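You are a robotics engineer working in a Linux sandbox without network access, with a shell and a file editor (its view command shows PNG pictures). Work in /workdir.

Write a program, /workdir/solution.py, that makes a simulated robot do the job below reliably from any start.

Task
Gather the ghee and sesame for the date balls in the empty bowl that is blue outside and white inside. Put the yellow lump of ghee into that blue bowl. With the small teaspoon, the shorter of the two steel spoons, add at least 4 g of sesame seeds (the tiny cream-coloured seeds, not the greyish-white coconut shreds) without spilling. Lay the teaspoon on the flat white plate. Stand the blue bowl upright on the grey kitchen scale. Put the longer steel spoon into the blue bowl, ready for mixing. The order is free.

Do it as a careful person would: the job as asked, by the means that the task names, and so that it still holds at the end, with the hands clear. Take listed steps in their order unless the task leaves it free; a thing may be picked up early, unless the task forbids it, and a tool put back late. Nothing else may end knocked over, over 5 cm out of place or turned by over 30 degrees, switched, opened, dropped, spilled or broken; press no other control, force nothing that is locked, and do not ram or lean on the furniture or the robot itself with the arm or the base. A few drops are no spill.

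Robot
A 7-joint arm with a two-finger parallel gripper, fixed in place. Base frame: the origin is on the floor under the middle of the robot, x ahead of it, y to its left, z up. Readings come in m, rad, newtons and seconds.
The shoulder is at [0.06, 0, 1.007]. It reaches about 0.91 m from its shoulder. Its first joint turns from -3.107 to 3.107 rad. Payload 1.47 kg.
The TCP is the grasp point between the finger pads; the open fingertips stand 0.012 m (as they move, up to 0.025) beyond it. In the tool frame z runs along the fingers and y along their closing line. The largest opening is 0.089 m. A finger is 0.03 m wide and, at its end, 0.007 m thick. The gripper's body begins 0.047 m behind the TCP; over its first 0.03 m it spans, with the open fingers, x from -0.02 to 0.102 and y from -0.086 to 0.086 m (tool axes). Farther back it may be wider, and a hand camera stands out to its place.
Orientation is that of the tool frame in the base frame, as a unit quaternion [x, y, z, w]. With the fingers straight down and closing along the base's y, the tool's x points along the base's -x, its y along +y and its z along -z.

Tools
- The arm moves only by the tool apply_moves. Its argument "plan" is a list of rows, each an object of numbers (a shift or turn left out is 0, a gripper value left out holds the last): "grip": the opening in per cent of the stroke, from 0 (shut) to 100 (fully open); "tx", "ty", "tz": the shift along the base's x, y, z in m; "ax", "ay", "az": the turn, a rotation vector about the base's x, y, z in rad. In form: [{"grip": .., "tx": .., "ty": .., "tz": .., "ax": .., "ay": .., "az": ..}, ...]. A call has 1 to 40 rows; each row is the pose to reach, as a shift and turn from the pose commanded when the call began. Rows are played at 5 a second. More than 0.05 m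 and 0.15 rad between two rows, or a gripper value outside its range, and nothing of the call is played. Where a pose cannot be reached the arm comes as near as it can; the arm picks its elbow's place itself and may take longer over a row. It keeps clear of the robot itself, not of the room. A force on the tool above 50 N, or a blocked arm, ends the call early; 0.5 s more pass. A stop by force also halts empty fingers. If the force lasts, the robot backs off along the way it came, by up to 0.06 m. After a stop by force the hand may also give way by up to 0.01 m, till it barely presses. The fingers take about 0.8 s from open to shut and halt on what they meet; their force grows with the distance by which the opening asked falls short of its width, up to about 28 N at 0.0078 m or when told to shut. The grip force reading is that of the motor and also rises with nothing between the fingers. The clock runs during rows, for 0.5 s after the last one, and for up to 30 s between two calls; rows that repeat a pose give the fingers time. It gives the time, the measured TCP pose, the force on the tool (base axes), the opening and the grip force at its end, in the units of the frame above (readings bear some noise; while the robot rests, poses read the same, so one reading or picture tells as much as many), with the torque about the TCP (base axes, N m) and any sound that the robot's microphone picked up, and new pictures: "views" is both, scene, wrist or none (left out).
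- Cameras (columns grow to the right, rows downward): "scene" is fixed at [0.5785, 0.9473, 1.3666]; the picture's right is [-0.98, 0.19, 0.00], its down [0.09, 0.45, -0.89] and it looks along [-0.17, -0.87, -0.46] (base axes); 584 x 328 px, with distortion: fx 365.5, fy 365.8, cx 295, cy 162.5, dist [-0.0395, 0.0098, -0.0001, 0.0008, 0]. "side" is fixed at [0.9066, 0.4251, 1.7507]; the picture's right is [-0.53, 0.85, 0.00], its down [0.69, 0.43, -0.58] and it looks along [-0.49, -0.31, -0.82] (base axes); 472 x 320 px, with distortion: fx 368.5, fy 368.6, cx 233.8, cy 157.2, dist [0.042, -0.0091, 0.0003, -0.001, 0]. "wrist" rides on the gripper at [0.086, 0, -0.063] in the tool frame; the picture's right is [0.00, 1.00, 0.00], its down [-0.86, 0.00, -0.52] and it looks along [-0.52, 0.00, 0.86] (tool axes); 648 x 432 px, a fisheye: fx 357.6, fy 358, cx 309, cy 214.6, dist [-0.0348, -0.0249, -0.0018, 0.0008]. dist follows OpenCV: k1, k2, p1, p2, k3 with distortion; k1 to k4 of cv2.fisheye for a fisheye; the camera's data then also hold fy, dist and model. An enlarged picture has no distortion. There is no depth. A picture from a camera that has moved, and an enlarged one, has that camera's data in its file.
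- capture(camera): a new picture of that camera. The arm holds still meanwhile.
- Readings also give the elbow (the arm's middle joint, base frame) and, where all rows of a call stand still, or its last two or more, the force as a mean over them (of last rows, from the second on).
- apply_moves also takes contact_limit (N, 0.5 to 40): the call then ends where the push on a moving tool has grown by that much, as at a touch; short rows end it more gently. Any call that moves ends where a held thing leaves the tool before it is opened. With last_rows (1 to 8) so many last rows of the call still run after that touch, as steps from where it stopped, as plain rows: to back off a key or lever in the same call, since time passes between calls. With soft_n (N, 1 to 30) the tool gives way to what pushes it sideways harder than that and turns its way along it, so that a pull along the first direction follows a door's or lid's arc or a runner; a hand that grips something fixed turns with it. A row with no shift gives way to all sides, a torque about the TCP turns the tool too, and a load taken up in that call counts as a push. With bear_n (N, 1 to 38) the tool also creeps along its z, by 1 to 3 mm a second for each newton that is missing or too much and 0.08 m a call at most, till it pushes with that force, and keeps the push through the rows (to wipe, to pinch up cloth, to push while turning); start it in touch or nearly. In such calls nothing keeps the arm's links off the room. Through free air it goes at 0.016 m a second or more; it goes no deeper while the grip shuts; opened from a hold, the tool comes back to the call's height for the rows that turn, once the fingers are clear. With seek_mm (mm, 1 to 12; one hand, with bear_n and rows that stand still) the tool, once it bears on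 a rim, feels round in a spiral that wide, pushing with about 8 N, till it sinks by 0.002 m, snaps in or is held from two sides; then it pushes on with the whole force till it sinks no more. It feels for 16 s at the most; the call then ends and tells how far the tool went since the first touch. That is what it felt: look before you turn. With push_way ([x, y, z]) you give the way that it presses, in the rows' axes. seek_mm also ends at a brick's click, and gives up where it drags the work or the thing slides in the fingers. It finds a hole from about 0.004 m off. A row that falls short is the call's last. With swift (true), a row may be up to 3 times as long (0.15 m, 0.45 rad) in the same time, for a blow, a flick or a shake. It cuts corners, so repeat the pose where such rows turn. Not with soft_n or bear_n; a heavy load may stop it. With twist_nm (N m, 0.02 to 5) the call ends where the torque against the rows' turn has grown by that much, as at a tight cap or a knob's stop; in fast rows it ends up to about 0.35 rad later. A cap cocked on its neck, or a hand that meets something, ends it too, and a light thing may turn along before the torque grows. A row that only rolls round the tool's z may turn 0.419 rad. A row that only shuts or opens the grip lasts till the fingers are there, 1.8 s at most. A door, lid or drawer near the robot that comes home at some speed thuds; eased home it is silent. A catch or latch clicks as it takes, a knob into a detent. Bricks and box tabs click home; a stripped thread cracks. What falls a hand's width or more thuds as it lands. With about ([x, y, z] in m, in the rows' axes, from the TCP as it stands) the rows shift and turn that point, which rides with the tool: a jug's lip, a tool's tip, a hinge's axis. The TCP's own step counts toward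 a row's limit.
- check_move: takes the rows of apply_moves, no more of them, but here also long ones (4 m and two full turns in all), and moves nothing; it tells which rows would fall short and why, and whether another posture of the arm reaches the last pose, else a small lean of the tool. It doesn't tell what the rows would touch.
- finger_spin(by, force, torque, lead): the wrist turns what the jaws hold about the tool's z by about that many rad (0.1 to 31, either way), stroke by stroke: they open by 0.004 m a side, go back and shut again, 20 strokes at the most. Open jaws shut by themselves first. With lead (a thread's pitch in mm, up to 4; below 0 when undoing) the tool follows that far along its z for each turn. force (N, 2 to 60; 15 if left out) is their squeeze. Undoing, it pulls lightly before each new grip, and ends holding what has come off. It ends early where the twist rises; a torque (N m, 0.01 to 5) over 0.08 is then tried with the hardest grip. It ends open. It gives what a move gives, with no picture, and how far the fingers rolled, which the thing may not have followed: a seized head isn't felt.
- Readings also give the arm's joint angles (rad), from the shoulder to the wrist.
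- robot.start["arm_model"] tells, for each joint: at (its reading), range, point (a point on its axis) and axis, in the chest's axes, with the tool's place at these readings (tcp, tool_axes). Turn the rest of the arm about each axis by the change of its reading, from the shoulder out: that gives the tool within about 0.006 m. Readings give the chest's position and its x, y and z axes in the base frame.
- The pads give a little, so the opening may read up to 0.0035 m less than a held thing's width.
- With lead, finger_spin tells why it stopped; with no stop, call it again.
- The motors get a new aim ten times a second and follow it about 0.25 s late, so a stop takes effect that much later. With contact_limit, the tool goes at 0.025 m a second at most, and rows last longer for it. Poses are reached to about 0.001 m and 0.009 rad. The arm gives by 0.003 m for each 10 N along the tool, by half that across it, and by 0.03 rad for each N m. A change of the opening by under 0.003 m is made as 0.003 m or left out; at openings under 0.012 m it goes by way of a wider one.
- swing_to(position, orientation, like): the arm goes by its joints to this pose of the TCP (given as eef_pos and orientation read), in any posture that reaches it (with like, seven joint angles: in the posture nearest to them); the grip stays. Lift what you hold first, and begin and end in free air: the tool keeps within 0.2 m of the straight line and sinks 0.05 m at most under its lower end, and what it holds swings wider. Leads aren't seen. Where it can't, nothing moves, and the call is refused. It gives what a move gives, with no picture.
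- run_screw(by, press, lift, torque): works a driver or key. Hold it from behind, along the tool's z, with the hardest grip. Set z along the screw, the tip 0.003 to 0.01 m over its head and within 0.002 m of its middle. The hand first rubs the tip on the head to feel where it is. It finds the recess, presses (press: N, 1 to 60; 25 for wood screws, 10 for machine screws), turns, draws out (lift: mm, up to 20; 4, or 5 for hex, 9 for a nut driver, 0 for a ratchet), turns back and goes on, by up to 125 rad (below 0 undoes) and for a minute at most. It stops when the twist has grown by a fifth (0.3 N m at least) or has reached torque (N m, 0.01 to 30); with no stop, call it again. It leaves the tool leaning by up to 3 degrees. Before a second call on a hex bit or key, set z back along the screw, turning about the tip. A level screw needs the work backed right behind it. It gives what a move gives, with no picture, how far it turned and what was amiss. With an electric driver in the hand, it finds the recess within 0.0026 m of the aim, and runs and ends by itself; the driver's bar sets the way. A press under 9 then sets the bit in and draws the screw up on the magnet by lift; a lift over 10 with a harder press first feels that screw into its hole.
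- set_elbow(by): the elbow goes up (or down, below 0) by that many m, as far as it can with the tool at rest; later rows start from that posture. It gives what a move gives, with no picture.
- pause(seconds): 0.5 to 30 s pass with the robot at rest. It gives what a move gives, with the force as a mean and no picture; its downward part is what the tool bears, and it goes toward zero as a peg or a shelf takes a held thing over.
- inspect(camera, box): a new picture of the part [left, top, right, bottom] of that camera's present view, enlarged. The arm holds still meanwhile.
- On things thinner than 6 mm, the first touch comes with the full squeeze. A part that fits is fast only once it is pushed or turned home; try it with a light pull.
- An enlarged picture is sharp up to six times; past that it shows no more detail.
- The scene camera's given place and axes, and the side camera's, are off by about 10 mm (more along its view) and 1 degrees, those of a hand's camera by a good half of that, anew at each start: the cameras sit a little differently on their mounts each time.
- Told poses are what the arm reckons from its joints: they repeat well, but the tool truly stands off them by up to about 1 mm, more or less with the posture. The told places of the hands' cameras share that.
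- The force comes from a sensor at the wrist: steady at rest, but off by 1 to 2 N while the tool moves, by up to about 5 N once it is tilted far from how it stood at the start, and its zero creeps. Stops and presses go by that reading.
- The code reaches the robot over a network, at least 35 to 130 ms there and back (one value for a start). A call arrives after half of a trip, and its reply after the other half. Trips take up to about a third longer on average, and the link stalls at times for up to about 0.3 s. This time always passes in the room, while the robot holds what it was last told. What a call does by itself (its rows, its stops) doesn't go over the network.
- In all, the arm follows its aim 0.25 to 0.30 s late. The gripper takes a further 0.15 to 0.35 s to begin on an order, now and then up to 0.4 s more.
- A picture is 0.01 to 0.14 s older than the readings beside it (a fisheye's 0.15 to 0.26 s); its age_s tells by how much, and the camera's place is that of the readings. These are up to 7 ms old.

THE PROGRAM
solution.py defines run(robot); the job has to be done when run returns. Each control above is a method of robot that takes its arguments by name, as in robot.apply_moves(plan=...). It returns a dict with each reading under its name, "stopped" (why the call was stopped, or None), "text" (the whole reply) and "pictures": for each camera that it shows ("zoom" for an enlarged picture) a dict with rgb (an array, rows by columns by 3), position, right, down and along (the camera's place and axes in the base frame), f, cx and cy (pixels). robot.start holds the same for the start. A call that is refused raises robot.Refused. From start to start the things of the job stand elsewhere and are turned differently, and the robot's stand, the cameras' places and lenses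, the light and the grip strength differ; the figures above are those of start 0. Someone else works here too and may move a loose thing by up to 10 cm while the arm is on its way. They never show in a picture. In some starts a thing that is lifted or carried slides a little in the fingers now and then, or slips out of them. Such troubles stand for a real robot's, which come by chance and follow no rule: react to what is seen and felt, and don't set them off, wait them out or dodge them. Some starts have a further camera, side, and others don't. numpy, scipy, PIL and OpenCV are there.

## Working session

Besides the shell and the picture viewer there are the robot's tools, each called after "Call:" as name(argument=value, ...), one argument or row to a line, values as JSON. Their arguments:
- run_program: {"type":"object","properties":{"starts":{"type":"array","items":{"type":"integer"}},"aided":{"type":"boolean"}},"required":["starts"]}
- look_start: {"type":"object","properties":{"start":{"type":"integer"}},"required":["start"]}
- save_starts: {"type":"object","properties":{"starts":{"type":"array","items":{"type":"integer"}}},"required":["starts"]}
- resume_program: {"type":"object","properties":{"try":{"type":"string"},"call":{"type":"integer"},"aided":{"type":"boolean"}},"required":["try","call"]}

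Start 0 reads:
time_s: 0.0
eef_pos: [0.3786, -0.1155, 1.2068]
orientation: [-0.001, 1.0, 0.0, 0.0]
ft_force: [0.0, 0.0, 0.0]
moment: [0.0, 0.0, 0.0]
finger_gap: 0.0889
grip_force: 0.1
joint angles: [-1.922, -0.796, 0.773, 1.641, 0.599, 2.051, 2.122]
elbow: [0.1571, 0.159, 1.2391]
chest position: [0.0, -0.0001, 1.0071]
chest axes: [[1.0, 0.0004, 0.0], [-0.0004, 1.0, 0.0], [0.0, 0.0, 1.0]]
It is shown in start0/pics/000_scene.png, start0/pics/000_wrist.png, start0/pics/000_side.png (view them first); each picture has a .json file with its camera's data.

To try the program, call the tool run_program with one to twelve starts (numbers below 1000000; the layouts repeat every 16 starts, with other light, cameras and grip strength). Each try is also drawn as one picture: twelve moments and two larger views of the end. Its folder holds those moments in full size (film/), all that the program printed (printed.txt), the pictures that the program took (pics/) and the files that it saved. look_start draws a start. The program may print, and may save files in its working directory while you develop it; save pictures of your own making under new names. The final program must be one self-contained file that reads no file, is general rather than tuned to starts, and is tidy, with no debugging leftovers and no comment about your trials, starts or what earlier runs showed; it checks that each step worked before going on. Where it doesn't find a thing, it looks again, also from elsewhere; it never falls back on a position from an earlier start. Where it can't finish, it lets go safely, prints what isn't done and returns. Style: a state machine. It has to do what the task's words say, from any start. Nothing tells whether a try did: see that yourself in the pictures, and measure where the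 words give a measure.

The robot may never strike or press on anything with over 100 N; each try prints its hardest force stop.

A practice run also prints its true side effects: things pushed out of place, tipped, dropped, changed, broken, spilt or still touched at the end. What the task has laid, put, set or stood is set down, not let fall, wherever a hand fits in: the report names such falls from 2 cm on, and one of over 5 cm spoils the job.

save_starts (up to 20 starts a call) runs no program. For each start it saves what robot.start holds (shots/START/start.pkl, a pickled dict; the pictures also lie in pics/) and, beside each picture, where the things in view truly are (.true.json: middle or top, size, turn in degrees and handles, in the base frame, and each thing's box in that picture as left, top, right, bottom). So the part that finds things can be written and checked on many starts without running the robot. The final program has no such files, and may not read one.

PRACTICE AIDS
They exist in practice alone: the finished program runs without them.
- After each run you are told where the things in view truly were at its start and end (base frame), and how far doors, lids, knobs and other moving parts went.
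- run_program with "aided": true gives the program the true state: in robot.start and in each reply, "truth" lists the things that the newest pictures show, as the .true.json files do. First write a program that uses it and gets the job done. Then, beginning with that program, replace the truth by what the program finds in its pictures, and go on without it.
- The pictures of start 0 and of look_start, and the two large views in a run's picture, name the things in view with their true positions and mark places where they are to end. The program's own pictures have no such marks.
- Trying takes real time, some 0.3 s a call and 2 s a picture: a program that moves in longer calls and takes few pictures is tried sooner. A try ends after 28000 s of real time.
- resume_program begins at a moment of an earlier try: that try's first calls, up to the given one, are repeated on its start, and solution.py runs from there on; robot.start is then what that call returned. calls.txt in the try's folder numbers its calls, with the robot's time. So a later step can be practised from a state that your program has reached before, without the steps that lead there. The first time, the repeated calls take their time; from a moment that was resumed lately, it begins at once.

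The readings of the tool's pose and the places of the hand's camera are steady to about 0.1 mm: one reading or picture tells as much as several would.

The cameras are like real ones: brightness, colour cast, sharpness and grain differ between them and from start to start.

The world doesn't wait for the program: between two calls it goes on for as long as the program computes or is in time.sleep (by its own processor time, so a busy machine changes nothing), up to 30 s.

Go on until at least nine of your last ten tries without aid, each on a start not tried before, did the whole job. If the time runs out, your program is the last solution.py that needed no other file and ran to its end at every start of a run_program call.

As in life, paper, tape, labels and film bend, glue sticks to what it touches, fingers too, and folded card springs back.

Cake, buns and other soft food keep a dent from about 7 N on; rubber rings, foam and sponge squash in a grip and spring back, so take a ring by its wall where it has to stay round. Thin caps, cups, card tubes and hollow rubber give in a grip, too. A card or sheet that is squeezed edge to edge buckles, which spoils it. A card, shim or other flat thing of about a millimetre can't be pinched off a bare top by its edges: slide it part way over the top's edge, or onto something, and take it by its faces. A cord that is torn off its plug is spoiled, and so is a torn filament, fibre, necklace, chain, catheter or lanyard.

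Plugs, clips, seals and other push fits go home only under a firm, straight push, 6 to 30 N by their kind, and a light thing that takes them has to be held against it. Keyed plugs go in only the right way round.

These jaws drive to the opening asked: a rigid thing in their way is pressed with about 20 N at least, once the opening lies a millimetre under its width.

```bash
cd /workdir; ls -laR . | head -50; cat start0/pics/*.json; python3 -c "import sys,cv2,numpy,scipy;print(sys.version,cv2.__version__,numpy.__version__,scipy.__version__)"; nproc; free -g; pip list 2>/dev/null
```

```text
.:
total 16
drwxr-xr-x  4 agent agent 4096 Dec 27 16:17 .
drwxr-xr-x 22 root  root  4096 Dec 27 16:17 ..
drwxr-xr-x  2 agent agent 4096 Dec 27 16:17 pics
drwxr-xr-x  3 agent agent 4096 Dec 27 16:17 start0

./pics:
total 8
drwxr-xr-x 2 agent agent 4096 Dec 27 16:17 .
drwxr-xr-x 4 agent agent 4096 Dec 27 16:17 ..

./start0:
total 12
drwxr-xr-x 3 agent agent 4096 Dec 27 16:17 .
drwxr-xr-x 4 agent agent 4096 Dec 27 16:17 ..
drwxr-xr-x 2 agent agent 4096 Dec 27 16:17 pics

./start0/pics:
total 964
drwxr-xr-x 2 agent agent   4096 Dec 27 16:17 .
drwxr-xr-x 3 agent agent   4096 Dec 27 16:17 ..
-rw-r--r-- 1 agent agent    276 Jan  1  1970 000_scene.json
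-rw-r--r-- 1 agent agent 299055 Jan  1  1970 000_scene.png
-rw-r--r-- 1 agent agent    274 Jan  1  1970 000_side.json
-rw-r--r-- 1 agent agent 270246 Jan  1  1970 000_side.png
-rw-r--r-- 1 agent agent    272 Jan  1  1970 000_wrist.json
-rw-r--r-- 1 agent agent 390650 Jan  1  1970 000_wrist.png
{"position": [0.5785, 0.9473, 1.3666], "right": [-0.9825, 0.1863, 0.0], "down": [0.0853, 0.4498, -0.889], "along": [-0.1656, -0.8735, -0.4578], "f": 365.5, "cx": 295.0, "cy": 162.5, "fy": 365.8, "dist": [-0.0395, 0.0098, -0.0001, 0.0008, 0], "model": "radial", "age_s": 0.051}{"position": [0.9066, 0.4251, 1.7507], "right": [-0.5299, 0.8481, 0.0], "down": [0.6914, 0.432, -0.5791], "along": [-0.4911, -0.3068, -0.8153], "f": 368.5, "cx": 233.8, "cy": 157.2, "fy": 368.6, "dist": [0.042, -0.0091, 0.0003, -0.001, 0], "model": "radial", "age_s": 0.048}{"position": [0.2932, -0.1161, 1.2705], "right": [-0.003, 1.0, 0.0005], "down": [0.8549, 0.0023, 0.5188], "along": [0.5188, 0.002, -0.8549], "f": 357.6, "cx": 309.0, "cy": 214.6, "fy": 358.0, "dist": [-0.0348, -0.0249, -0.0018, 0.0008], "model": "fisheye", "age_s": 0.163}3.13.15 (main, Aug  5 2026, 12:25:43) [GCC 15.3.0] 4.12.0 2.3.5 1.16.1
2
               total        used        free      shared  buff/cache   available
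Mem:               3           0           3           0           0           3
Swap:              0           0           0
```

View /workdir/start0/pics/000_scene.png

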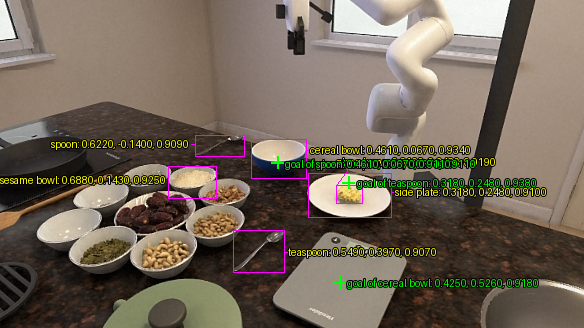

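View /workdir/start0/pics/000_wrist.png

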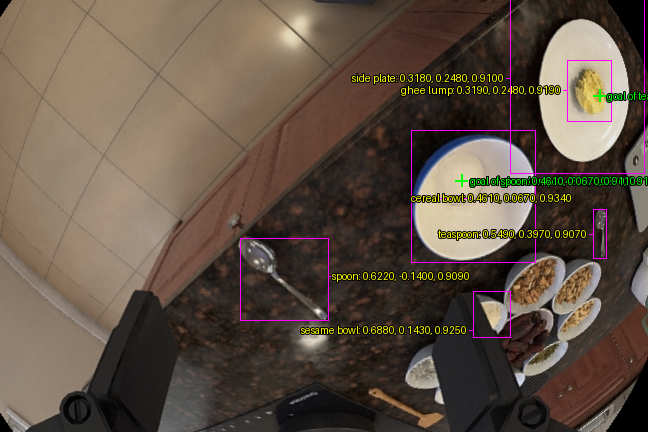

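View /workdir/start0/pics/000_side.png

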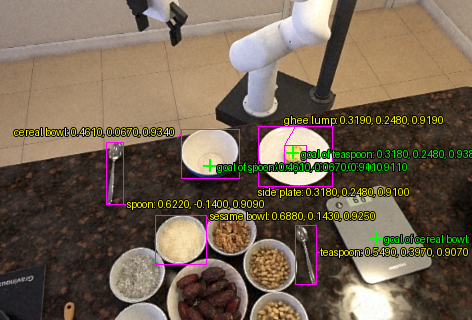

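Call:
save_starts(
  starts=[0,1,2,3,4,5,6,7,8,9,10,11,12,13,14,15],
)

```text
shots/0: start.pkl, pics/000_scene.true.json, pics/000_wrist.true.json, pics/000_side.true.json
shots/1: start.pkl, pics/000_scene.true.json, pics/000_wrist.true.json, pics/000_side.true.json
shots/2: start.pkl, pics/000_scene.true.json, pics/000_wrist.true.json, pics/000_side.true.json
shots/3: start.pkl, pics/000_scene.true.json, pics/000_wrist.true.json, pics/000_side.true.json
shots/4: start.pkl, pics/000_scene.true.json, pics/000_wrist.true.json, pics/000_side.true.json
shots/5: start.pkl, pics/000_scene.true.json, pics/000_wrist.true.json, pics/000_side.true.json
shots/6: start.pkl, pics/000_scene.true.json, pics/000_wrist.true.json, pics/000_side.true.json
shots/7: start.pkl, pics/000_scene.true.json, pics/000_wrist.true.json, pics/000_side.true.json
shots/8: start.pkl, pics/000_scene.true.json, pics/000_wrist.true.json, pics/000_side.true.json
shots/9: start.pkl, pics/000_scene.true.json, pics/000_wrist.true.json, pics/000_side.true.json
shots/10: start.pkl, pics/000_scene.true.json, pics/000_wrist.true.json, pics/000_side.true.json
shots/11: start.pkl, pics/000_scene.true.json, pics/000_wrist.true.json, pics/000_side.true.json
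shots/12: start.pkl, pics/000_scene.true.json, pics/000_wrist.true.json, pics/000_side.true.json
shots/13: start.pkl, pics/000_scene.true.json, pics/000_wrist.true.json, pics/000_side.true.json
shots/14: start.pkl, pics/000_scene.true.json, pics/000_wrist.true.json, pics/000_side.true.json
shots/15: start.pkl, pics/000_scene.true.json, pics/000_wrist.true.json, pics/000_side.true.json
```

```bash
cd /workdir; ls shots/0 shots/0/pics; cat shots/0/pics/000_scene.true.json; echo; python3 -c "
import pickle,numpy as np
s=pickle.load(open('shots/0/start.pkl','rb'))
for k,v in s.items():
    if k=='pictures':
        for c,p in v.items(): print(c,{a:(b.shape if a=='rgb' else b) for a,b in p.items()})
    else: print(k,repr(v))
"
```

```text
shots/0:
pics
start.pkl

shots/0/pics:
000_scene.json
000_scene.png
000_scene.true.json
000_side.json
000_side.png
000_side.true.json
000_wrist.json
000_wrist.png
000_wrist.true.json
{"time_s": 0.0, "things": [{"name": "ghee lump", "centre": [0.319, 0.248, 0.919], "corners": [[0.347, 0.251, 0.923], [0.312, 0.275, 0.917], [0.287, 0.249, 0.916], [0.323, 0.22, 0.917]], "top_z": 0.938, "box": [336, 185, 362, 203]}, {"name": "cereal bowl", "centre": [0.461, 0.067, 0.934], "size": [0.15, 0.148, 0.068], "yaw": 84.0, "tilt": 0, "foot_top_z": [0.9, 0.968], "box": [251, 139, 306, 178]}, {"name": "teaspoon", "centre": [0.549, 0.397, 0.907], "size": [0.14, 0.029, 0.014], "yaw": -139.0, "tilt": 0, "foot_top_z": [0.9, 0.914], "handles": [[0.564, 0.41, 0.907]], "box": [233, 230, 284, 272]}, {"name": "sesame bowl", "centre": [0.688, 0.143, 0.925], "size": [0.115, 0.114, 0.049], "yaw": -45.0, "tilt": 0, "foot_top_z": [0.9, 0.949], "box": [168, 166, 216, 198]}, {"name": "side plate", "centre": [0.318, 0.248, 0.91], "size": [0.2, 0.197, 0.02], "yaw": -45.0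, "tilt": 0, "foot_top_z": [0.9, 0.92], "box": [308, 173, 391, 217]}, {"name": "kitchen scale pan", "top": [0.425, 0.526, 0.918], "size": [0.146, 0.14], "yaw": -41.0}, {"name": "spoon", "centre": [0.622, -0.14, 0.909], "size": [0.189, 0.039, 0.018], "yaw": -145.0, "tilt": 0, "foot_top_z": [0.9, 0.918], "handles": [[0.644, -0.125, 0.908]], "box": [195, 135, 244, 156]}]}
stopped None
text 'time_s: 0.0\neef_pos: [0.3786, -0.1155, 1.2068]\norientation: [-0.001, 1.0, 0.0, 0.0]\nft_force: [0.0, 0.0, 0.0]\nmoment: [0.0, 0.0, 0.0]\nfinger_gap: 0.0889\ngrip_force: 0.1\njoint angles: [-1.922, -0.796, 0.773, 1.641, 0.599, 2.051, 2.122]\nelbow: [0.1571, 0.159, 1.2391]\nchest position: [0.0, -0.0001, 1.0071]\nchest axes: [[1.0, 0.0004, 0.0], [-0.0004, 1.0, 0.0], [0.0, 0.0, 1.0]]'
time_s 0.0
eef_pos [0.3786, -0.1155, 1.2068]
orientation [-0.001, 1.0, 0.0, 0.0]
ft_force [0.0, 0.0, 0.0]
moment [0.0, 0.0, 0.0]
finger_gap 0.0889
grip_force 0.1
joint angles [-1.922, -0.796, 0.773, 1.641, 0.599, 2.051, 2.122]
elbow [0.1571, 0.159, 1.2391]
chest position [0.0, -0.0001, 1.0071]
chest axes [[1.0, 0.0004, 0.0], [-0.0004, 1.0, 0.0], [0.0, 0.0, 1.0]]
scene {'position': array([0.5785, 0.9473, 1.3666]), 'right': array([-0.9825,  0.1863,  0.    ]), 'down': array([ 0.0853,  0.4498, -0.889 ]), 'along': array([-0.1656, -0.8735, -0.4578]), 'f': 365.5, 'cx': 295.0, 'cy': 162.5, 'fy': 365.8, 'dist': array([-0.0395,  0.0098, -0.0001,  0.0008,  0.    ]), 'model': 'radial', 'age_s': 0.051, 'rgb': (328, 584, 3)}
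wrist {'position': array([ 0.2932, -0.1161,  1.2705]), 'right': array([-3.e-03,  1.e+00,  5.e-04]), 'down': array([0.8549, 0.0023, 0.5188]), 'along': array([ 0.5188,  0.002 , -0.8549]), 'f': 357.6, 'cx': 309.0, 'cy': 214.6, 'fy': 358.0, 'dist': array([-0.0348, -0.0249, -0.0018,  0.0008]), 'model': 'fisheye', 'age_s': 0.163, 'rgb': (432, 648, 3)}
side {'position': array([0.9066, 0.4251, 1.7507]), 'right': array([-0.5299,  0.8481,  0.    ]), 'down': array([ 0.6914,  0.432 , -0.5791]), 'along': array([-0.4911, -0.3068, -0.8153]), 'f': 368.5, 'cx': 233.8, 'cy': 157.2, 'fy': 368.6, 'dist': array([ 0.042 , -0.0091,  0.0003, -0.001 ,  0.    ]), 'model': 'radial', 'age_s': 0.048, 'rgb': (320, 472, 3)}
arm_model {'at': [-1.92161, -0.79604, 0.7737, 1.64009, 0.59812, 2.05094, 2.12215], 'range': [[-3.05433, 3.05433], [-2.02458, 2.05949], [-3.05433, 3.05433], [-0.05236, 3.15905], [-3.05433, 3.05433], [-1.65806, 3.10669], [-3.05433, 3.05433]], 'point': [[0.06, 0.0, 0.0], [0.06, 0.0, 0.0], [0.1319, 0.1966, 0.205], [0.1574, 0.1593, 0.2318], [0.3386, -0.0511, 0.4467], [0.3386, -0.0511, 0.4467], [0.3785, -0.1157, 0.3497]], 'axis': [[0.0, 0.0, 1.0], [0.9391, -0.3436, 0.0], [0.2455, 0.671, 0.6996], [0.8398, 0.2133, -0.4993], [0.4661, -0.7548, 0.4616], [0.8508, 0.5255, 0.0002], [0.0, 0.0004, -1.0]], 'slides': [False, False, False, False, False, False, False], 'tcp': [0.3785, -0.1157, 0.1999], 'tool_axes': [[-1.0, -0.0019, 0.0], [-0.0019, 1.0, 0.0004], [0.0, 0.0004, -1.0]]}
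```

```bash
cd /workdir; cat > /tmp/a.py <<'E'
import pickle,json,numpy as np,cv2,glob
ims={'scene':[], 'wrist':[], 'side':[]}
for i in range(16):
    s=pickle.load(open(f'shots/{i}/start.pkl','rb'))
    print('---',i,s['eef_pos'],s['orientation'],s.get('chest_position'),[ (c,p['rgb'].shape, np.round(p['position'],2).tolist(),p['f'],p.get('model')) for c,p in s['pictures'].items()])
    T={}
    for f in glob.glob(f'shots/{i}/pics/*.true.json'):
        d=json.load(open(f))
        for t in (d if isinstance(d,list) else d.get('things',d)):
            T[t['name']]=t
    for n,t in sorted(T.items()): print('   ',{k:v for k,v in t.items() if k!='box'})
E
python3 /tmp/a.py
```

```text
--- 0 [0.3786, -0.1155, 1.2068] [-0.001, 1.0, 0.0, 0.0] None [('scene', (328, 584, 3), [0.58, 0.95, 1.37], 365.5, 'radial'), ('wrist', (432, 648, 3), [0.29, -0.12, 1.27], 357.6, 'fisheye'), ('side', (320, 472, 3), [0.91, 0.43, 1.75], 368.5, 'radial')]
    {'name': 'cereal bowl', 'centre': [0.461, 0.067, 0.934], 'size': [0.15, 0.148, 0.068], 'yaw': 84.0, 'tilt': 0, 'foot_top_z': [0.9, 0.968]}
    {'name': 'ghee lump', 'centre': [0.319, 0.248, 0.919], 'corners': [[0.347, 0.251, 0.923], [0.312, 0.275, 0.917], [0.287, 0.249, 0.916], [0.323, 0.22, 0.917]], 'top_z': 0.938}
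    {'name': 'kitchen scale pan', 'top': [0.425, 0.526, 0.918], 'size': [0.146, 0.14], 'yaw': -41.0}
    {'name': 'sesame bowl', 'centre': [0.688, 0.143, 0.925], 'size': [0.115, 0.114, 0.049], 'yaw': -45.0, 'tilt': 0, 'foot_top_z': [0.9, 0.949]}
    {'name': 'side plate', 'centre': [0.318, 0.248, 0.91], 'size': [0.2, 0.197, 0.02], 'yaw': -45.0, 'tilt': 0, 'foot_top_z': [0.9, 0.92]}
    {'name': 'spoon', 'centre': [0.622, -0.14, 0.909], 'size': [0.189, 0.039, 0.018], 'yaw': -145.0, 'tilt': 0, 'foot_top_z': [0.9, 0.918], 'handles': [[0.644, -0.125, 0.908]]}
    {'name': 'teaspoon', 'centre': [0.549, 0.397, 0.907], 'size': [0.14, 0.029, 0.014], 'yaw': -139.0, 'tilt': 0, 'foot_top_z': [0.9, 0.914], 'handles': [[0.564, 0.41, 0.907]]}
--- 1 [0.3129, 0.0714, 1.2855] [0.0, 1.0, 0.0, 0.0] None [('scene', (328, 584, 3), [-0.3, 0.56, 1.36], 416.9, 'radial'), ('wrist', (432, 648, 3), [0.23, 0.07, 1.35], 357.6, 'fisheye'), ('side', (320, 472, 3), [0.6, -0.55, 1.59], 368.0, 'radial')]
    {'name': 'cereal bowl', 'centre': [0.477, 0.097, 0.934], 'size': [0.15, 0.148, 0.068], 'yaw': 140.0, 'tilt': 0, 'foot_top_z': [0.9, 0.968]}
    {'name': 'ghee lump', 'centre': [0.319, 0.318, 0.919], 'corners': [[0.347, 0.322, 0.923], [0.312, 0.346, 0.917], [0.287, 0.32, 0.916], [0.323, 0.291, 0.917]], 'top_z': 0.938}
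    {'name': 'kitchen scale pan', 'top': [0.425, 0.597, 0.918], 'size': [0.146, 0.14], 'yaw': -41.0}
    {'name': 'sesame bowl', 'centre': [0.688, 0.213, 0.925], 'size': [0.115, 0.114, 0.049], 'yaw': -45.0, 'tilt': 0, 'foot_top_z': [0.9, 0.949]}
    {'name': 'side plate', 'centre': [0.318, 0.318, 0.91], 'size': [0.2, 0.197, 0.02], 'yaw': -45.0, 'tilt': 0, 'foot_top_z': [0.9, 0.92]}
    {'name': 'spoon', 'centre': [0.723, -0.074, 0.909], 'size': [0.189, 0.039, 0.018], 'yaw': 33.0, 'tilt': 0, 'foot_top_z': [0.9, 0.918], 'handles': [[0.701, -0.088, 0.908]]}
    {'name': 'teaspoon', 'centre': [0.522, 0.478, 0.907], 'size': [0.14, 0.029, 0.014], 'yaw': -138.0, 'tilt': 0, 'foot_top_z': [0.9, 0.914], 'handles': [[0.537, 0.491, 0.907]]}
--- 2 [0.3563, 0.1612, 1.2413] [-0.001, 1.0, 0.0, 0.0] None [('scene', (328, 584, 3), [1.17, 0.09, 1.42], 382.1, 'radial'), ('wrist', (432, 648, 3), [0.27, 0.16, 1.3], 357.6, 'fisheye'), ('side', (320, 472, 3), [0.75, -0.15, 1.76], 369.5, 'radial')]
    {'name': 'cereal bowl', 'centre': [0.407, 0.13, 0.934], 'size': [0.15, 0.148, 0.068], 'yaw': -127.0, 'tilt': 0, 'foot_top_z': [0.9, 0.968]}
    {'name': 'ghee lump', 'centre': [0.319, 0.318, 0.919], 'corners': [[0.347, 0.322, 0.923], [0.312, 0.346, 0.917], [0.287, 0.32, 0.916], [0.323, 0.291, 0.917]], 'top_z': 0.938}
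    {'name': 'kitchen scale pan', 'top': [0.425, 0.597, 0.918], 'size': [0.146, 0.14], 'yaw': -41.0}
    {'name': 'sesame bowl', 'centre': [0.688, 0.213, 0.925], 'size': [0.115, 0.114, 0.049], 'yaw': -45.0, 'tilt': 0, 'foot_top_z': [0.9, 0.949]}
    {'name': 'side plate', 'centre': [0.318, 0.318, 0.91], 'size': [0.2, 0.197, 0.02], 'yaw': -45.0, 'tilt': 0, 'foot_top_z': [0.9, 0.92]}
    {'name': 'spoon', 'centre': [0.549, -0.012, 0.909], 'size': [0.189, 0.039, 0.018], 'yaw': -128.0, 'tilt': 0, 'foot_top_z': [0.9, 0.918], 'handles': [[0.565, 0.009, 0.908]]}
    {'name': 'teaspoon', 'centre': [0.502, 0.484, 0.907], 'size': [0.14, 0.029, 0.014], 'yaw': -124.0, 'tilt': 0, 'foot_top_z': [0.9, 0.914], 'handles': [[0.513, 0.5, 0.907]]}
    {'name': 'walnut half', 'centre': [0.62, 0.281, 0.932], 'size': [0.03, 0.028, 0.012], 'yaw': -54.0, 'tilt': 30, 'foot_top_z': [0.919, 0.946]}
    {'name': 'walnut piece', 'centre': [0.613, 0.305, 0.929], 'size': [0.034, 0.016, 0.007], 'yaw': -52.0, 'tilt': 35, 'foot_top_z': [0.916, 0.942]}
--- 3 [0.3705, 0.0336, 1.2703] [-0.001, 1.0, 0.0, 0.0] None [('scene', (328, 584, 3), [0.38, 1.0, 1.41], 369.6, 'radial'), ('wrist', (432, 648, 3), [0.28, 0.03, 1.33], 357.6, 'fisheye'), ('side', (320, 472, 3), [0.81, 0.55, 1.78], 352.2, 'radial')]
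    {'name': 'cereal bowl', 'centre': [0.416, 0.095, 0.934], 'size': [0.15, 0.148, 0.068], 'yaw': 11.0, 'tilt': 0, 'foot_top_z': [0.9, 0.968]}
    {'name': 'ghee lump', 'centre': [0.284, 0.283, 0.919], 'corners': [[0.311, 0.286, 0.923], [0.276, 0.31, 0.917], [0.252, 0.285, 0.916], [0.288, 0.256, 0.917]], 'top_z': 0.938}
    {'name': 'kitchen scale pan', 'top': [0.39, 0.562, 0.918], 'size': [0.146, 0.14], 'yaw': -41.0}
    {'name': 'sesame bowl', 'centre': [0.653, 0.178, 0.925], 'size': [0.115, 0.114, 0.049], 'yaw': -45.0, 'tilt': 0, 'foot_top_z': [0.9, 0.949]}
    {'name': 'side plate', 'centre': [0.283, 0.283, 0.91], 'size': [0.2, 0.197, 0.02], 'yaw': -45.0, 'tilt': 0, 'foot_top_z': [0.9, 0.92]}
    {'name': 'spoon', 'centre': [0.64, -0.044, 0.909], 'size': [0.189, 0.039, 0.018], 'yaw': -117.0, 'tilt': 0, 'foot_top_z': [0.9, 0.918], 'handles': [[0.652, -0.021, 0.908]]}
    {'name': 'teaspoon', 'centre': [0.479, 0.458, 0.907], 'size': [0.14, 0.029, 0.014], 'yaw': -143.0, 'tilt': 0, 'foot_top_z': [0.9, 0.914], 'handles': [[0.494, 0.47, 0.907]]}
    {'name': 'walnut half', 'centre': [0.561, 0.255, 0.933], 'size': [0.026, 0.037, 0.011], 'yaw': -46.0, 'tilt': 17, 'foot_top_z': [0.921, 0.944]}
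    {'name': 'walnut piece', 'centre': [0.544, 0.268, 0.929], 'size': [0.023, 0.027, 0.01], 'yaw': -42.0, 'tilt': 29, 'foot_top_z': [0.917, 0.942]}
--- 4 [0.3868, 0.1036, 1.201] [-0.001, 1.0, 0.0, 0.0] None [('scene', (328, 584, 3), [1.05, -0.28, 1.39], 367.7, 'radial'), ('wrist', (432, 648, 3), [0.3, 0.1, 1.26], 357.6, 'fisheye'), ('side', (320, 472, 3), [-0.07, 0.52, 1.73], 357.4, 'radial')]
    {'name': 'cereal bowl', 'centre': [0.445, 0.154, 0.934], 'size': [0.15, 0.148, 0.068], 'yaw': 151.0, 'tilt': 0, 'foot_top_z': [0.9, 0.968]}
    {'name': 'ghee lump', 'centre': [0.284, 0.354, 0.919], 'corners': [[0.311, 0.357, 0.923], [0.276, 0.381, 0.917], [0.252, 0.355, 0.916], [0.288, 0.326, 0.917]], 'top_z': 0.938}
    {'name': 'kitchen scale pan', 'top': [0.39, 0.632, 0.918], 'size': [0.146, 0.14], 'yaw': -41.0}
    {'name': 'sesame bowl', 'centre': [0.653, 0.249, 0.925], 'size': [0.115, 0.114, 0.049], 'yaw': -45.0, 'tilt': 0, 'foot_top_z': [0.9, 0.949]}
    {'name': 'side plate', 'centre': [0.283, 0.354, 0.91], 'size': [0.2, 0.197, 0.02], 'yaw': -45.0, 'tilt': 0, 'foot_top_z': [0.9, 0.92]}
    {'name': 'spoon', 'centre': [0.592, 0.017, 0.909], 'size': [0.189, 0.039, 0.018], 'yaw': 148.0, 'tilt': 0, 'foot_top_z': [0.9, 0.918], 'handles': [[0.614, 0.003, 0.908]]}
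    {'name': 'teaspoon', 'centre': [0.493, 0.512, 0.907], 'size': [0.14, 0.029, 0.014], 'yaw': 52.0, 'tilt': 0, 'foot_top_z': [0.9, 0.914], 'handles': [[0.482, 0.497, 0.907]]}
    {'name': 'walnut bowl', 'centre': [0.576, 0.335, 0.925], 'size': [0.115, 0.114, 0.049], 'yaw': -45.0, 'tilt': 0, 'foot_top_z': [0.9, 0.949]}
    {'name': 'walnut half', 'centre': [0.585, 0.316, 0.932], 'size': [0.03, 0.028, 0.012], 'yaw': -54.0, 'tilt': 30, 'foot_top_z': [0.919, 0.946]}
    {'name': 'walnut piece', 'centre': [0.611, 0.315, 0.935], 'size': [0.018, 0.018, 0.009], 'yaw': -64.0, 'tilt': 38, 'foot_top_z': [0.925, 0.944]}
--- 5 [0.3145, -0.0641, 1.2563] [-0.001, 1.0, 0.0, 0.0] None [('scene', (328, 584, 3), [-0.03, 0.94, 1.36], 346.4, 'radial'), ('wrist', (432, 648, 3), [0.23, -0.06, 1.32], 357.6, 'fisheye'), ('side', (320, 472, 3), [0.73, 0.87, 1.67], 298.8, 'radial')]
    {'name': 'cereal bowl', 'centre': [0.384, 0.147, 0.934], 'size': [0.15, 0.148, 0.068], 'yaw': -115.0, 'tilt': 0, 'foot_top_z': [0.9, 0.968]}
    {'name': 'ghee lump', 'centre': [0.284, 0.354, 0.919], 'corners': [[0.311, 0.357, 0.923], [0.276, 0.381, 0.917], [0.252, 0.355, 0.916], [0.288, 0.326, 0.917]], 'top_z': 0.938}
    {'name': 'kitchen scale pan', 'top': [0.39, 0.632, 0.918], 'size': [0.146, 0.14], 'yaw': -41.0}
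    {'name': 'sesame bowl', 'centre': [0.653, 0.249, 0.925], 'size': [0.115, 0.114, 0.049], 'yaw': -45.0, 'tilt': 0, 'foot_top_z': [0.9, 0.949]}
    {'name': 'side plate', 'centre': [0.283, 0.354, 0.91], 'size': [0.2, 0.197, 0.02], 'yaw': -45.0, 'tilt': 0, 'foot_top_z': [0.9, 0.92]}
    {'name': 'spoon', 'centre': [0.728, 0.008, 0.909], 'size': [0.189, 0.039, 0.018], 'yaw': 147.0, 'tilt': 0, 'foot_top_z': [0.9, 0.918], 'handles': [[0.75, -0.006, 0.908]]}
    {'name': 'teaspoon', 'centre': [0.496, 0.512, 0.907], 'size': [0.14, 0.029, 0.014], 'yaw': 32.0, 'tilt': 0, 'foot_top_z': [0.9, 0.914], 'handles': [[0.48, 0.502, 0.907]]}
--- 6 [0.3878, 0.0513, 1.2531] [-0.001, 1.0, 0.0, 0.0] None [('scene', (328, 584, 3), [1.02, -0.29, 1.31], 425.0, 'radial'), ('wrist', (432, 648, 3), [0.3, 0.05, 1.32], 357.6, 'fisheye'), ('side', (320, 472, 3), [0.03, 0.79, 1.69], 311.4, 'radial')]
    {'name': 'cereal bowl', 'centre': [0.432, 0.19, 0.934], 'size': [0.15, 0.148, 0.068], 'yaw': -50.0, 'tilt': 0, 'foot_top_z': [0.9, 0.968]}
    {'name': 'ghee lump', 'centre': [0.284, 0.354, 0.919], 'corners': [[0.311, 0.357, 0.923], [0.276, 0.381, 0.917], [0.252, 0.355, 0.916], [0.288, 0.326, 0.917]], 'top_z': 0.938}
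    {'name': 'kitchen scale pan', 'top': [0.39, 0.632, 0.918], 'size': [0.146, 0.14], 'yaw': -41.0}
    {'name': 'sesame bowl', 'centre': [0.653, 0.249, 0.925], 'size': [0.115, 0.114, 0.049], 'yaw': -45.0, 'tilt': 0, 'foot_top_z': [0.9, 0.949]}
    {'name': 'side plate', 'centre': [0.283, 0.354, 0.91], 'size': [0.2, 0.197, 0.02], 'yaw': -45.0, 'tilt': 0, 'foot_top_z': [0.9, 0.92]}
    {'name': 'spoon', 'centre': [0.532, -0.003, 0.909], 'size': [0.189, 0.039, 0.018], 'yaw': -124.0, 'tilt': 0, 'foot_top_z': [0.9, 0.918], 'handles': [[0.546, 0.019, 0.908]]}
    {'name': 'teaspoon', 'centre': [0.479, 0.536, 0.907], 'size': [0.14, 0.029, 0.014], 'yaw': -144.0, 'tilt': 0, 'foot_top_z': [0.9, 0.914], 'handles': [[0.495, 0.548, 0.907]]}
    {'name': 'walnut half', 'centre': [0.562, 0.307, 0.93], 'size': [0.028, 0.038, 0.011], 'yaw': -54.0, 'tilt': 31, 'foot_top_z': [0.915, 0.945]}
--- 7 [0.1344, 0.2909, 1.2713] [0.0, 1.0, 0.0, 0.0] None [('scene', (328, 584, 3), [1.2, 0.42, 1.38], 426.0, 'radial'), ('wrist', (432, 648, 3), [0.05, 0.29, 1.34], 357.6, 'fisheye'), ('side', (320, 472, 3), [0.84, -0.36, 1.63], 311.1, 'radial')]
    {'name': 'cereal bowl', 'centre': [0.359, 0.098, 0.934], 'size': [0.15, 0.148, 0.068], 'yaw': -30.0, 'tilt': 0, 'foot_top_z': [0.9, 0.968]}
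    {'name': 'ghee lump', 'centre': [0.248, 0.318, 0.919], 'corners': [[0.276, 0.321, 0.923], [0.241, 0.346, 0.917], [0.216, 0.32, 0.916], [0.253, 0.291, 0.917]], 'top_z': 0.938}
    {'name': 'kitchen scale pan', 'top': [0.355, 0.597, 0.918], 'size': [0.146, 0.14], 'yaw': -41.0}
    {'name': 'kitchen scale tare button', 'centre': [0.328, 0.483, 0.919], 'handles': [[0.328, 0.483, 0.921]], 'moves': 'slides', 'axis': [0.0, 0.0, -1.0], 'now': -0.0, 'shut_open': [0.0, 0.002]}
    {'name': 'sesame bowl', 'centre': [0.617, 0.213, 0.925], 'size': [0.115, 0.114, 0.049], 'yaw': -45.0, 'tilt': 0, 'foot_top_z': [0.9, 0.949]}
    {'name': 'side plate', 'centre': [0.247, 0.318, 0.91], 'size': [0.2, 0.197, 0.02], 'yaw': -45.0, 'tilt': 0, 'foot_top_z': [0.9, 0.92]}
    {'name': 'spoon', 'centre': [0.605, -0.012, 0.909], 'size': [0.189, 0.039, 0.018], 'yaw': -84.0, 'tilt': 0, 'foot_top_z': [0.9, 0.918], 'handles': [[0.602, 0.014, 0.908]]}
    {'name': 'teaspoon', 'centre': [0.429, 0.439, 0.907], 'size': [0.14, 0.029, 0.014], 'yaw': -127.0, 'tilt': 0, 'foot_top_z': [0.9, 0.914], 'handles': [[0.441, 0.455, 0.907]]}
--- 8 [0.3694, 0.0024, 1.2638] [0.0, 1.0, 0.0, 0.0] None [('scene', (328, 584, 3), [0.43, 1.12, 1.27], 421.0, 'radial'), ('wrist', (432, 648, 3), [0.28, 0.0, 1.33], 357.6, 'fisheye'), ('side', (320, 472, 3), [1.03, 0.12, 1.79], 293.3, 'radial')]
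    {'name': 'cereal bowl', 'centre': [0.419, 0.151, 0.934], 'size': [0.15, 0.148, 0.068], 'yaw': -91.0, 'tilt': 0, 'foot_top_z': [0.9, 0.968]}
    {'name': 'ghee lump', 'centre': [0.284, 0.354, 0.919], 'corners': [[0.311, 0.357, 0.923], [0.276, 0.381, 0.917], [0.252, 0.355, 0.916], [0.288, 0.326, 0.917]], 'top_z': 0.938}
    {'name': 'kitchen scale pan', 'top': [0.39, 0.632, 0.918], 'size': [0.146, 0.14], 'yaw': -41.0}
    {'name': 'sesame bowl', 'centre': [0.653, 0.249, 0.925], 'size': [0.115, 0.114, 0.049], 'yaw': -45.0, 'tilt': 0, 'foot_top_z': [0.9, 0.949]}
    {'name': 'side plate', 'centre': [0.283, 0.354, 0.91], 'size': [0.2, 0.197, 0.02], 'yaw': -45.0, 'tilt': 0, 'foot_top_z': [0.9, 0.92]}
    {'name': 'spoon', 'centre': [0.724, 0.036, 0.909], 'size': [0.189, 0.039, 0.018], 'yaw': 164.0, 'tilt': 0, 'foot_top_z': [0.9, 0.918], 'handles': [[0.749, 0.029, 0.908]]}
    {'name': 'teaspoon', 'centre': [0.427, 0.477, 0.907], 'size': [0.14, 0.029, 0.014], 'yaw': 37.0, 'tilt': 0, 'foot_top_z': [0.9, 0.914], 'handles': [[0.411, 0.465, 0.907]]}
--- 9 [0.1855, 0.4068, 1.1856] [-0.001, 1.0, 0.0, 0.0] None [('scene', (328, 584, 3), [-0.31, 0.61, 1.26], 426.0, 'radial'), ('wrist', (432, 648, 3), [0.1, 0.41, 1.25], 357.6, 'fisheye'), ('side', (320, 472, 3), [1.03, 0.16, 1.74], 319.4, 'radial')]
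    {'name': 'cereal bowl', 'centre': [0.41, 0.106, 0.934], 'size': [0.15, 0.148, 0.068], 'yaw': 28.0, 'tilt': 0, 'foot_top_z': [0.9, 0.968]}
    {'name': 'ghee lump', 'centre': [0.319, 0.318, 0.919], 'corners': [[0.347, 0.322, 0.923], [0.312, 0.346, 0.917], [0.287, 0.32, 0.916], [0.323, 0.291, 0.917]], 'top_z': 0.938}
    {'name': 'kitchen scale', 'centre': [0.413, 0.584, 0.909], 'size': [0.17, 0.22, 0.018], 'yaw': -41.0, 'tilt': 0, 'foot_top_z': [0.9, 0.918]}
    {'name': 'kitchen scale pan', 'top': [0.425, 0.597, 0.918], 'size': [0.146, 0.14], 'yaw': -41.0}
    {'name': 'kitchen scale tare button', 'centre': [0.399, 0.483, 0.919], 'handles': [[0.399, 0.483, 0.921]], 'moves': 'slides', 'axis': [0.0, 0.0, -1.0], 'now': -0.0, 'shut_open': [0.0, 0.002]}
    {'name': 'sesame bowl', 'centre': [0.688, 0.213, 0.925], 'size': [0.115, 0.114, 0.049], 'yaw': -45.0, 'tilt': 0, 'foot_top_z': [0.9, 0.949]}
    {'name': 'side plate', 'centre': [0.318, 0.318, 0.91], 'size': [0.2, 0.197, 0.02], 'yaw': -45.0, 'tilt': 0, 'foot_top_z': [0.9, 0.92]}
    {'name': 'spoon', 'centre': [0.677, 0.021, 0.909], 'size': [0.189, 0.039, 0.018], 'yaw': -76.0, 'tilt': 0, 'foot_top_z': [0.9, 0.918], 'handles': [[0.67, 0.046, 0.908]]}
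    {'name': 'teaspoon', 'centre': [0.534, 0.453, 0.907], 'size': [0.14, 0.029, 0.014], 'yaw': -140.0, 'tilt': 0, 'foot_top_z': [0.9, 0.914], 'handles': [[0.549, 0.465, 0.907]]}
--- 10 [0.3232, 0.327, 1.1806] [0.0, 1.0, 0.0, 0.0] None [('scene', (328, 584, 3), [1.13, 0.74, 1.28], 426.0, 'radial'), ('wrist', (432, 648, 3), [0.24, 0.33, 1.24], 357.6, 'fisheye'), ('side', (320, 472, 3), [0.48, -0.56, 1.52], 401.3, 'radial')]
    {'name': 'cereal bowl', 'centre': [0.496, 0.089, 0.934], 'size': [0.15, 0.148, 0.068], 'yaw': 49.0, 'tilt': 0, 'foot_top_z': [0.9, 0.968]}
    {'name': 'ghee lump', 'centre': [0.284, 0.283, 0.919], 'corners': [[0.311, 0.286, 0.923], [0.276, 0.31, 0.917], [0.252, 0.285, 0.916], [0.288, 0.256, 0.917]], 'top_z': 0.938}
    {'name': 'kitchen scale', 'centre': [0.378, 0.548, 0.909], 'size': [0.17, 0.22, 0.018], 'yaw': -41.0, 'tilt': 0, 'foot_top_z': [0.9, 0.918]}
    {'name': 'kitchen scale pan', 'top': [0.39, 0.562, 0.918], 'size': [0.146, 0.14], 'yaw': -41.0}
    {'name': 'kitchen scale tare button', 'centre': [0.363, 0.447, 0.919], 'handles': [[0.363, 0.447, 0.921]], 'moves': 'slides', 'axis': [0.0, 0.0, -1.0], 'now': -0.0, 'shut_open': [0.0, 0.002]}
    {'name': 'sesame bowl', 'centre': [0.653, 0.178, 0.925], 'size': [0.115, 0.114, 0.049], 'yaw': -45.0, 'tilt': 0, 'foot_top_z': [0.9, 0.949]}
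    {'name': 'side plate', 'centre': [0.283, 0.283, 0.91], 'size': [0.2, 0.197, 0.02], 'yaw': -45.0, 'tilt': 0, 'foot_top_z': [0.9, 0.92]}
    {'name': 'spoon', 'centre': [0.673, -0.028, 0.909], 'size': [0.189, 0.039, 0.018], 'yaw': 157.0, 'tilt': 0, 'foot_top_z': [0.9, 0.918], 'handles': [[0.698, -0.038, 0.908]]}
    {'name': 'teaspoon', 'centre': [0.518, 0.482, 0.907], 'size': [0.14, 0.029, 0.014], 'yaw': 38.0, 'tilt': 0, 'foot_top_z': [0.9, 0.914], 'handles': [[0.503, 0.47, 0.907]]}
    {'name': 'walnut half', 'centre': [0.562, 0.236, 0.93], 'size': [0.028, 0.038, 0.011], 'yaw': -54.0, 'tilt': 31, 'foot_top_z': [0.915, 0.945]}
    {'name': 'walnut piece', 'centre': [0.583, 0.291, 0.934], 'size': [0.017, 0.029, 0.008], 'yaw': -48.0, 'tilt': 15, 'foot_top_z': [0.926, 0.942]}
--- 11 [0.3169, 0.0459, 1.2592] [0.001, 1.0, 0.0, 0.0] None [('scene', (328, 584, 3), [0.55, -0.64, 1.23], 426.0, 'radial'), ('wrist', (432, 648, 3), [0.23, 0.05, 1.32], 357.6, 'fisheye'), ('side', (320, 472, 3), [0.7, 0.84, 1.71], 316.5, 'radial')]
    {'name': 'cereal bowl', 'centre': [0.511, 0.125, 0.934], 'size': [0.15, 0.148, 0.068], 'yaw': 140.0, 'tilt': 0, 'foot_top_z': [0.9, 0.968]}
    {'name': 'ghee lump', 'centre': [0.284, 0.354, 0.919], 'corners': [[0.311, 0.357, 0.923], [0.276, 0.381, 0.917], [0.252, 0.355, 0.916], [0.288, 0.326, 0.917]], 'top_z': 0.938}
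    {'name': 'kitchen scale pan', 'top': [0.39, 0.632, 0.918], 'size': [0.146, 0.14], 'yaw': -41.0}
    {'name': 'sesame bowl', 'centre': [0.653, 0.249, 0.925], 'size': [0.115, 0.114, 0.049], 'yaw': -45.0, 'tilt': 0, 'foot_top_z': [0.9, 0.949]}
    {'name': 'side plate', 'centre': [0.283, 0.354, 0.91], 'size': [0.2, 0.197, 0.02], 'yaw': -45.0, 'tilt': 0, 'foot_top_z': [0.9, 0.92]}
    {'name': 'spoon', 'centre': [0.67, 0.007, 0.909], 'size': [0.189, 0.039, 0.018], 'yaw': 149.0, 'tilt': 0, 'foot_top_z': [0.9, 0.918], 'handles': [[0.693, -0.006, 0.908]]}
    {'name': 'teaspoon', 'centre': [0.449, 0.499, 0.907], 'size': [0.14, 0.029, 0.014], 'yaw': 49.0, 'tilt': 0, 'foot_top_z': [0.9, 0.914], 'handles': [[0.436, 0.484, 0.907]]}
--- 12 [0.3143, 0.0621, 1.2652] [-0.001, 1.0, 0.0, 0.0] None [('scene', (328, 584, 3), [0.63, 0.93, 1.43], 345.3, 'radial'), ('wrist', (432, 648, 3), [0.23, 0.06, 1.33], 357.6, 'fisheye'), ('side', (320, 472, 3), [1.1, 0.12, 1.64], 348.1, 'radial')]
    {'name': 'cereal bowl', 'centre': [0.445, 0.062, 0.934], 'size': [0.15, 0.148, 0.068], 'yaw': 91.0, 'tilt': 0, 'foot_top_z': [0.9, 0.968]}
    {'name': 'ghee lump', 'centre': [0.319, 0.248, 0.919], 'corners': [[0.347, 0.251, 0.923], [0.312, 0.275, 0.917], [0.287, 0.249, 0.916], [0.323, 0.22, 0.917]], 'top_z': 0.938}
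    {'name': 'kitchen scale pan', 'top': [0.425, 0.526, 0.918], 'size': [0.146, 0.14], 'yaw': -41.0}
    {'name': 'sesame bowl', 'centre': [0.688, 0.143, 0.925], 'size': [0.115, 0.114, 0.049], 'yaw': -45.0, 'tilt': 0, 'foot_top_z': [0.9, 0.949]}
    {'name': 'side plate', 'centre': [0.318, 0.248, 0.91], 'size': [0.2, 0.197, 0.02], 'yaw': -45.0, 'tilt': 0, 'foot_top_z': [0.9, 0.92]}
    {'name': 'spoon', 'centre': [0.648, -0.075, 0.909], 'size': [0.189, 0.039, 0.018], 'yaw': -148.0, 'tilt': 0, 'foot_top_z': [0.9, 0.918], 'handles': [[0.67, -0.061, 0.908]]}
    {'name': 'teaspoon', 'centre': [0.532, 0.406, 0.907], 'size': [0.14, 0.029, 0.014], 'yaw': -134.0, 'tilt': 0, 'foot_top_z': [0.9, 0.914], 'handles': [[0.545, 0.42, 0.907]]}
--- 13 [0.4229, -0.0622, 1.2177] [-0.001, 1.0, 0.0, 0.0] None [('scene', (328, 584, 3), [0.48, 1.06, 1.31], 395.5, 'radial'), ('wrist', (432, 648, 3), [0.34, -0.06, 1.28], 357.6, 'fisheye'), ('side', (320, 472, 3), [1.12, 0.61, 1.59], 407.0, 'radial')]
    {'name': 'cereal bowl', 'centre': [0.431, 0.082, 0.934], 'size': [0.15, 0.148, 0.068], 'yaw': 142.0, 'tilt': 0, 'foot_top_z': [0.9, 0.968]}
    {'name': 'ghee lump', 'centre': [0.319, 0.318, 0.919], 'corners': [[0.347, 0.322, 0.923], [0.312, 0.346, 0.917], [0.287, 0.32, 0.916], [0.323, 0.291, 0.917]], 'top_z': 0.938}
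    {'name': 'kitchen scale pan', 'top': [0.425, 0.597, 0.918], 'size': [0.146, 0.14], 'yaw': -41.0}
    {'name': 'sesame bowl', 'centre': [0.688, 0.213, 0.925], 'size': [0.115, 0.114, 0.049], 'yaw': -45.0, 'tilt': 0, 'foot_top_z': [0.9, 0.949]}
    {'name': 'side plate', 'centre': [0.318, 0.318, 0.91], 'size': [0.2, 0.197, 0.02], 'yaw': -45.0, 'tilt': 0, 'foot_top_z': [0.9, 0.92]}
    {'name': 'spoon', 'centre': [0.674, -0.129, 0.909], 'size': [0.189, 0.039, 0.018], 'yaw': 144.0, 'tilt': 0, 'foot_top_z': [0.9, 0.918], 'handles': [[0.695, -0.144, 0.908]]}
    {'name': 'teaspoon', 'centre': [0.535, 0.461, 0.907], 'size': [0.14, 0.029, 0.014], 'yaw': -124.0, 'tilt': 0, 'foot_top_z': [0.9, 0.914], 'handles': [[0.546, 0.477, 0.907]]}
--- 14 [0.1117, 0.4075, 1.1789] [-0.001, 1.0, 0.0, 0.0] None [('scene', (328, 584, 3), [1.25, 0.31, 1.4], 426.0, 'radial'), ('wrist', (432, 648, 3), [0.03, 0.41, 1.24], 357.6, 'fisheye'), ('side', (320, 472, 3), [0.4, -0.51, 1.61], 372.2, 'radial')]
    {'name': 'cereal bowl', 'centre': [0.383, 0.137, 0.934], 'size': [0.15, 0.148, 0.068], 'yaw': -135.0, 'tilt': 0, 'foot_top_z': [0.9, 0.968]}
    {'name': 'ghee lump', 'centre': [0.248, 0.318, 0.919], 'corners': [[0.276, 0.321, 0.923], [0.241, 0.346, 0.917], [0.216, 0.32, 0.916], [0.253, 0.291, 0.917]], 'top_z': 0.938}
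    {'name': 'kitchen scale', 'centre': [0.343, 0.583, 0.909], 'size': [0.17, 0.22, 0.018], 'yaw': -41.0, 'tilt': 0, 'foot_top_z': [0.9, 0.918]}
    {'name': 'kitchen scale pan', 'top': [0.355, 0.597, 0.918], 'size': [0.146, 0.14], 'yaw': -41.0}
    {'name': 'kitchen scale tare button', 'centre': [0.328, 0.483, 0.919], 'handles': [[0.328, 0.483, 0.921]], 'moves': 'slides', 'axis': [0.0, 0.0, -1.0], 'now': -0.0, 'shut_open': [0.0, 0.002]}
    {'name': 'sesame bowl', 'centre': [0.617, 0.213, 0.925], 'size': [0.115, 0.114, 0.049], 'yaw': -45.0, 'tilt': 0, 'foot_top_z': [0.9, 0.949]}
    {'name': 'side plate', 'centre': [0.247, 0.318, 0.91], 'size': [0.2, 0.197, 0.02], 'yaw': -45.0, 'tilt': 0, 'foot_top_z': [0.9, 0.92]}
    {'name': 'spoon', 'centre': [0.595, -0.061, 0.909], 'size': [0.189, 0.039, 0.018], 'yaw': 146.0, 'tilt': 0, 'foot_top_z': [0.9, 0.918], 'handles': [[0.617, -0.075, 0.908]]}
    {'name': 'teaspoon', 'centre': [0.503, 0.493, 0.907], 'size': [0.14, 0.029, 0.014], 'yaw': 46.0, 'tilt': 0, 'foot_top_z': [0.9, 0.914], 'handles': [[0.489, 0.479, 0.907]]}
    {'name': 'top left island unit drawer', 'centre': [0.107, 0.603, 0.779], 'handles': [[-0.056, 0.439, 0.797]], 'moves': 'slides', 'axis': [-0.71, -0.71, 0.0], 'now': 0.0, 'shut_open': [0.0, 0.475]}
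--- 15 [0.3118, 0.077, 1.2832] [0.0, 1.0, 0.001, -0.001] None [('scene', (328, 584, 3), [-0.42, 0.46, 1.28], 418.8, 'radial'), ('wrist', (432, 648, 3), [0.22, 0.08, 1.35], 357.6, 'fisheye'), ('side', (320, 472, 3), [1.0, -0.08, 1.63], 340.2, 'radial')]
    {'name': 'cereal bowl', 'centre': [0.406, 0.147, 0.934], 'size': [0.15, 0.148, 0.068], 'yaw': 89.0, 'tilt': 0, 'foot_top_z': [0.9, 0.968]}
    {'name': 'ghee lump', 'centre': [0.248, 0.318, 0.919], 'corners': [[0.276, 0.321, 0.923], [0.241, 0.346, 0.917], [0.216, 0.32, 0.916], [0.253, 0.291, 0.917]], 'top_z': 0.938}
    {'name': 'kitchen scale pan', 'top': [0.355, 0.597, 0.918], 'size': [0.146, 0.14], 'yaw': -41.0}
    {'name': 'sesame bowl', 'centre': [0.617, 0.213, 0.925], 'size': [0.115, 0.114, 0.049], 'yaw': -45.0, 'tilt': 0, 'foot_top_z': [0.9, 0.949]}
    {'name': 'side plate', 'centre': [0.247, 0.318, 0.91], 'size': [0.2, 0.197, 0.02], 'yaw': -45.0, 'tilt': 0, 'foot_top_z': [0.9, 0.92]}
    {'name': 'spoon', 'centre': [0.567, 0.007, 0.909], 'size': [0.189, 0.039, 0.018], 'yaw': 0.0, 'tilt': 0, 'foot_top_z': [0.9, 0.918], 'handles': [[0.541, 0.007, 0.908]]}
    {'name': 'teaspoon', 'centre': [0.44, 0.473, 0.907], 'size': [0.14, 0.029, 0.014], 'yaw': -120.0, 'tilt': 0, 'foot_top_z': [0.9, 0.914], 'handles': [[0.45, 0.49, 0.907]]}
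```

```bash
cd /workdir; mkdir -p v; cat > /tmp/a.py <<'E'
import pickle,json,numpy as np,cv2,glob
for cam in ['scene','wrist','side']:
    L=[]
    for i in range(16):
        s=pickle.load(open(f'shots/{i}/start.pkl','rb'))
        im=s['pictures'][cam]['rgb'][:,:,::-1].copy()
        cv2.putText(im,str(i),(5,20),0,0.7,(0,255,0),2)
        L.append(im)
    m=np.vstack([np.hstack(L[r*4:r*4+4]) for r in range(4)])
    cv2.imwrite(f'v/all_{cam}.jpg',m,[1,90])
E
python3 /tmp/a.py
```

```text
(no output)
```

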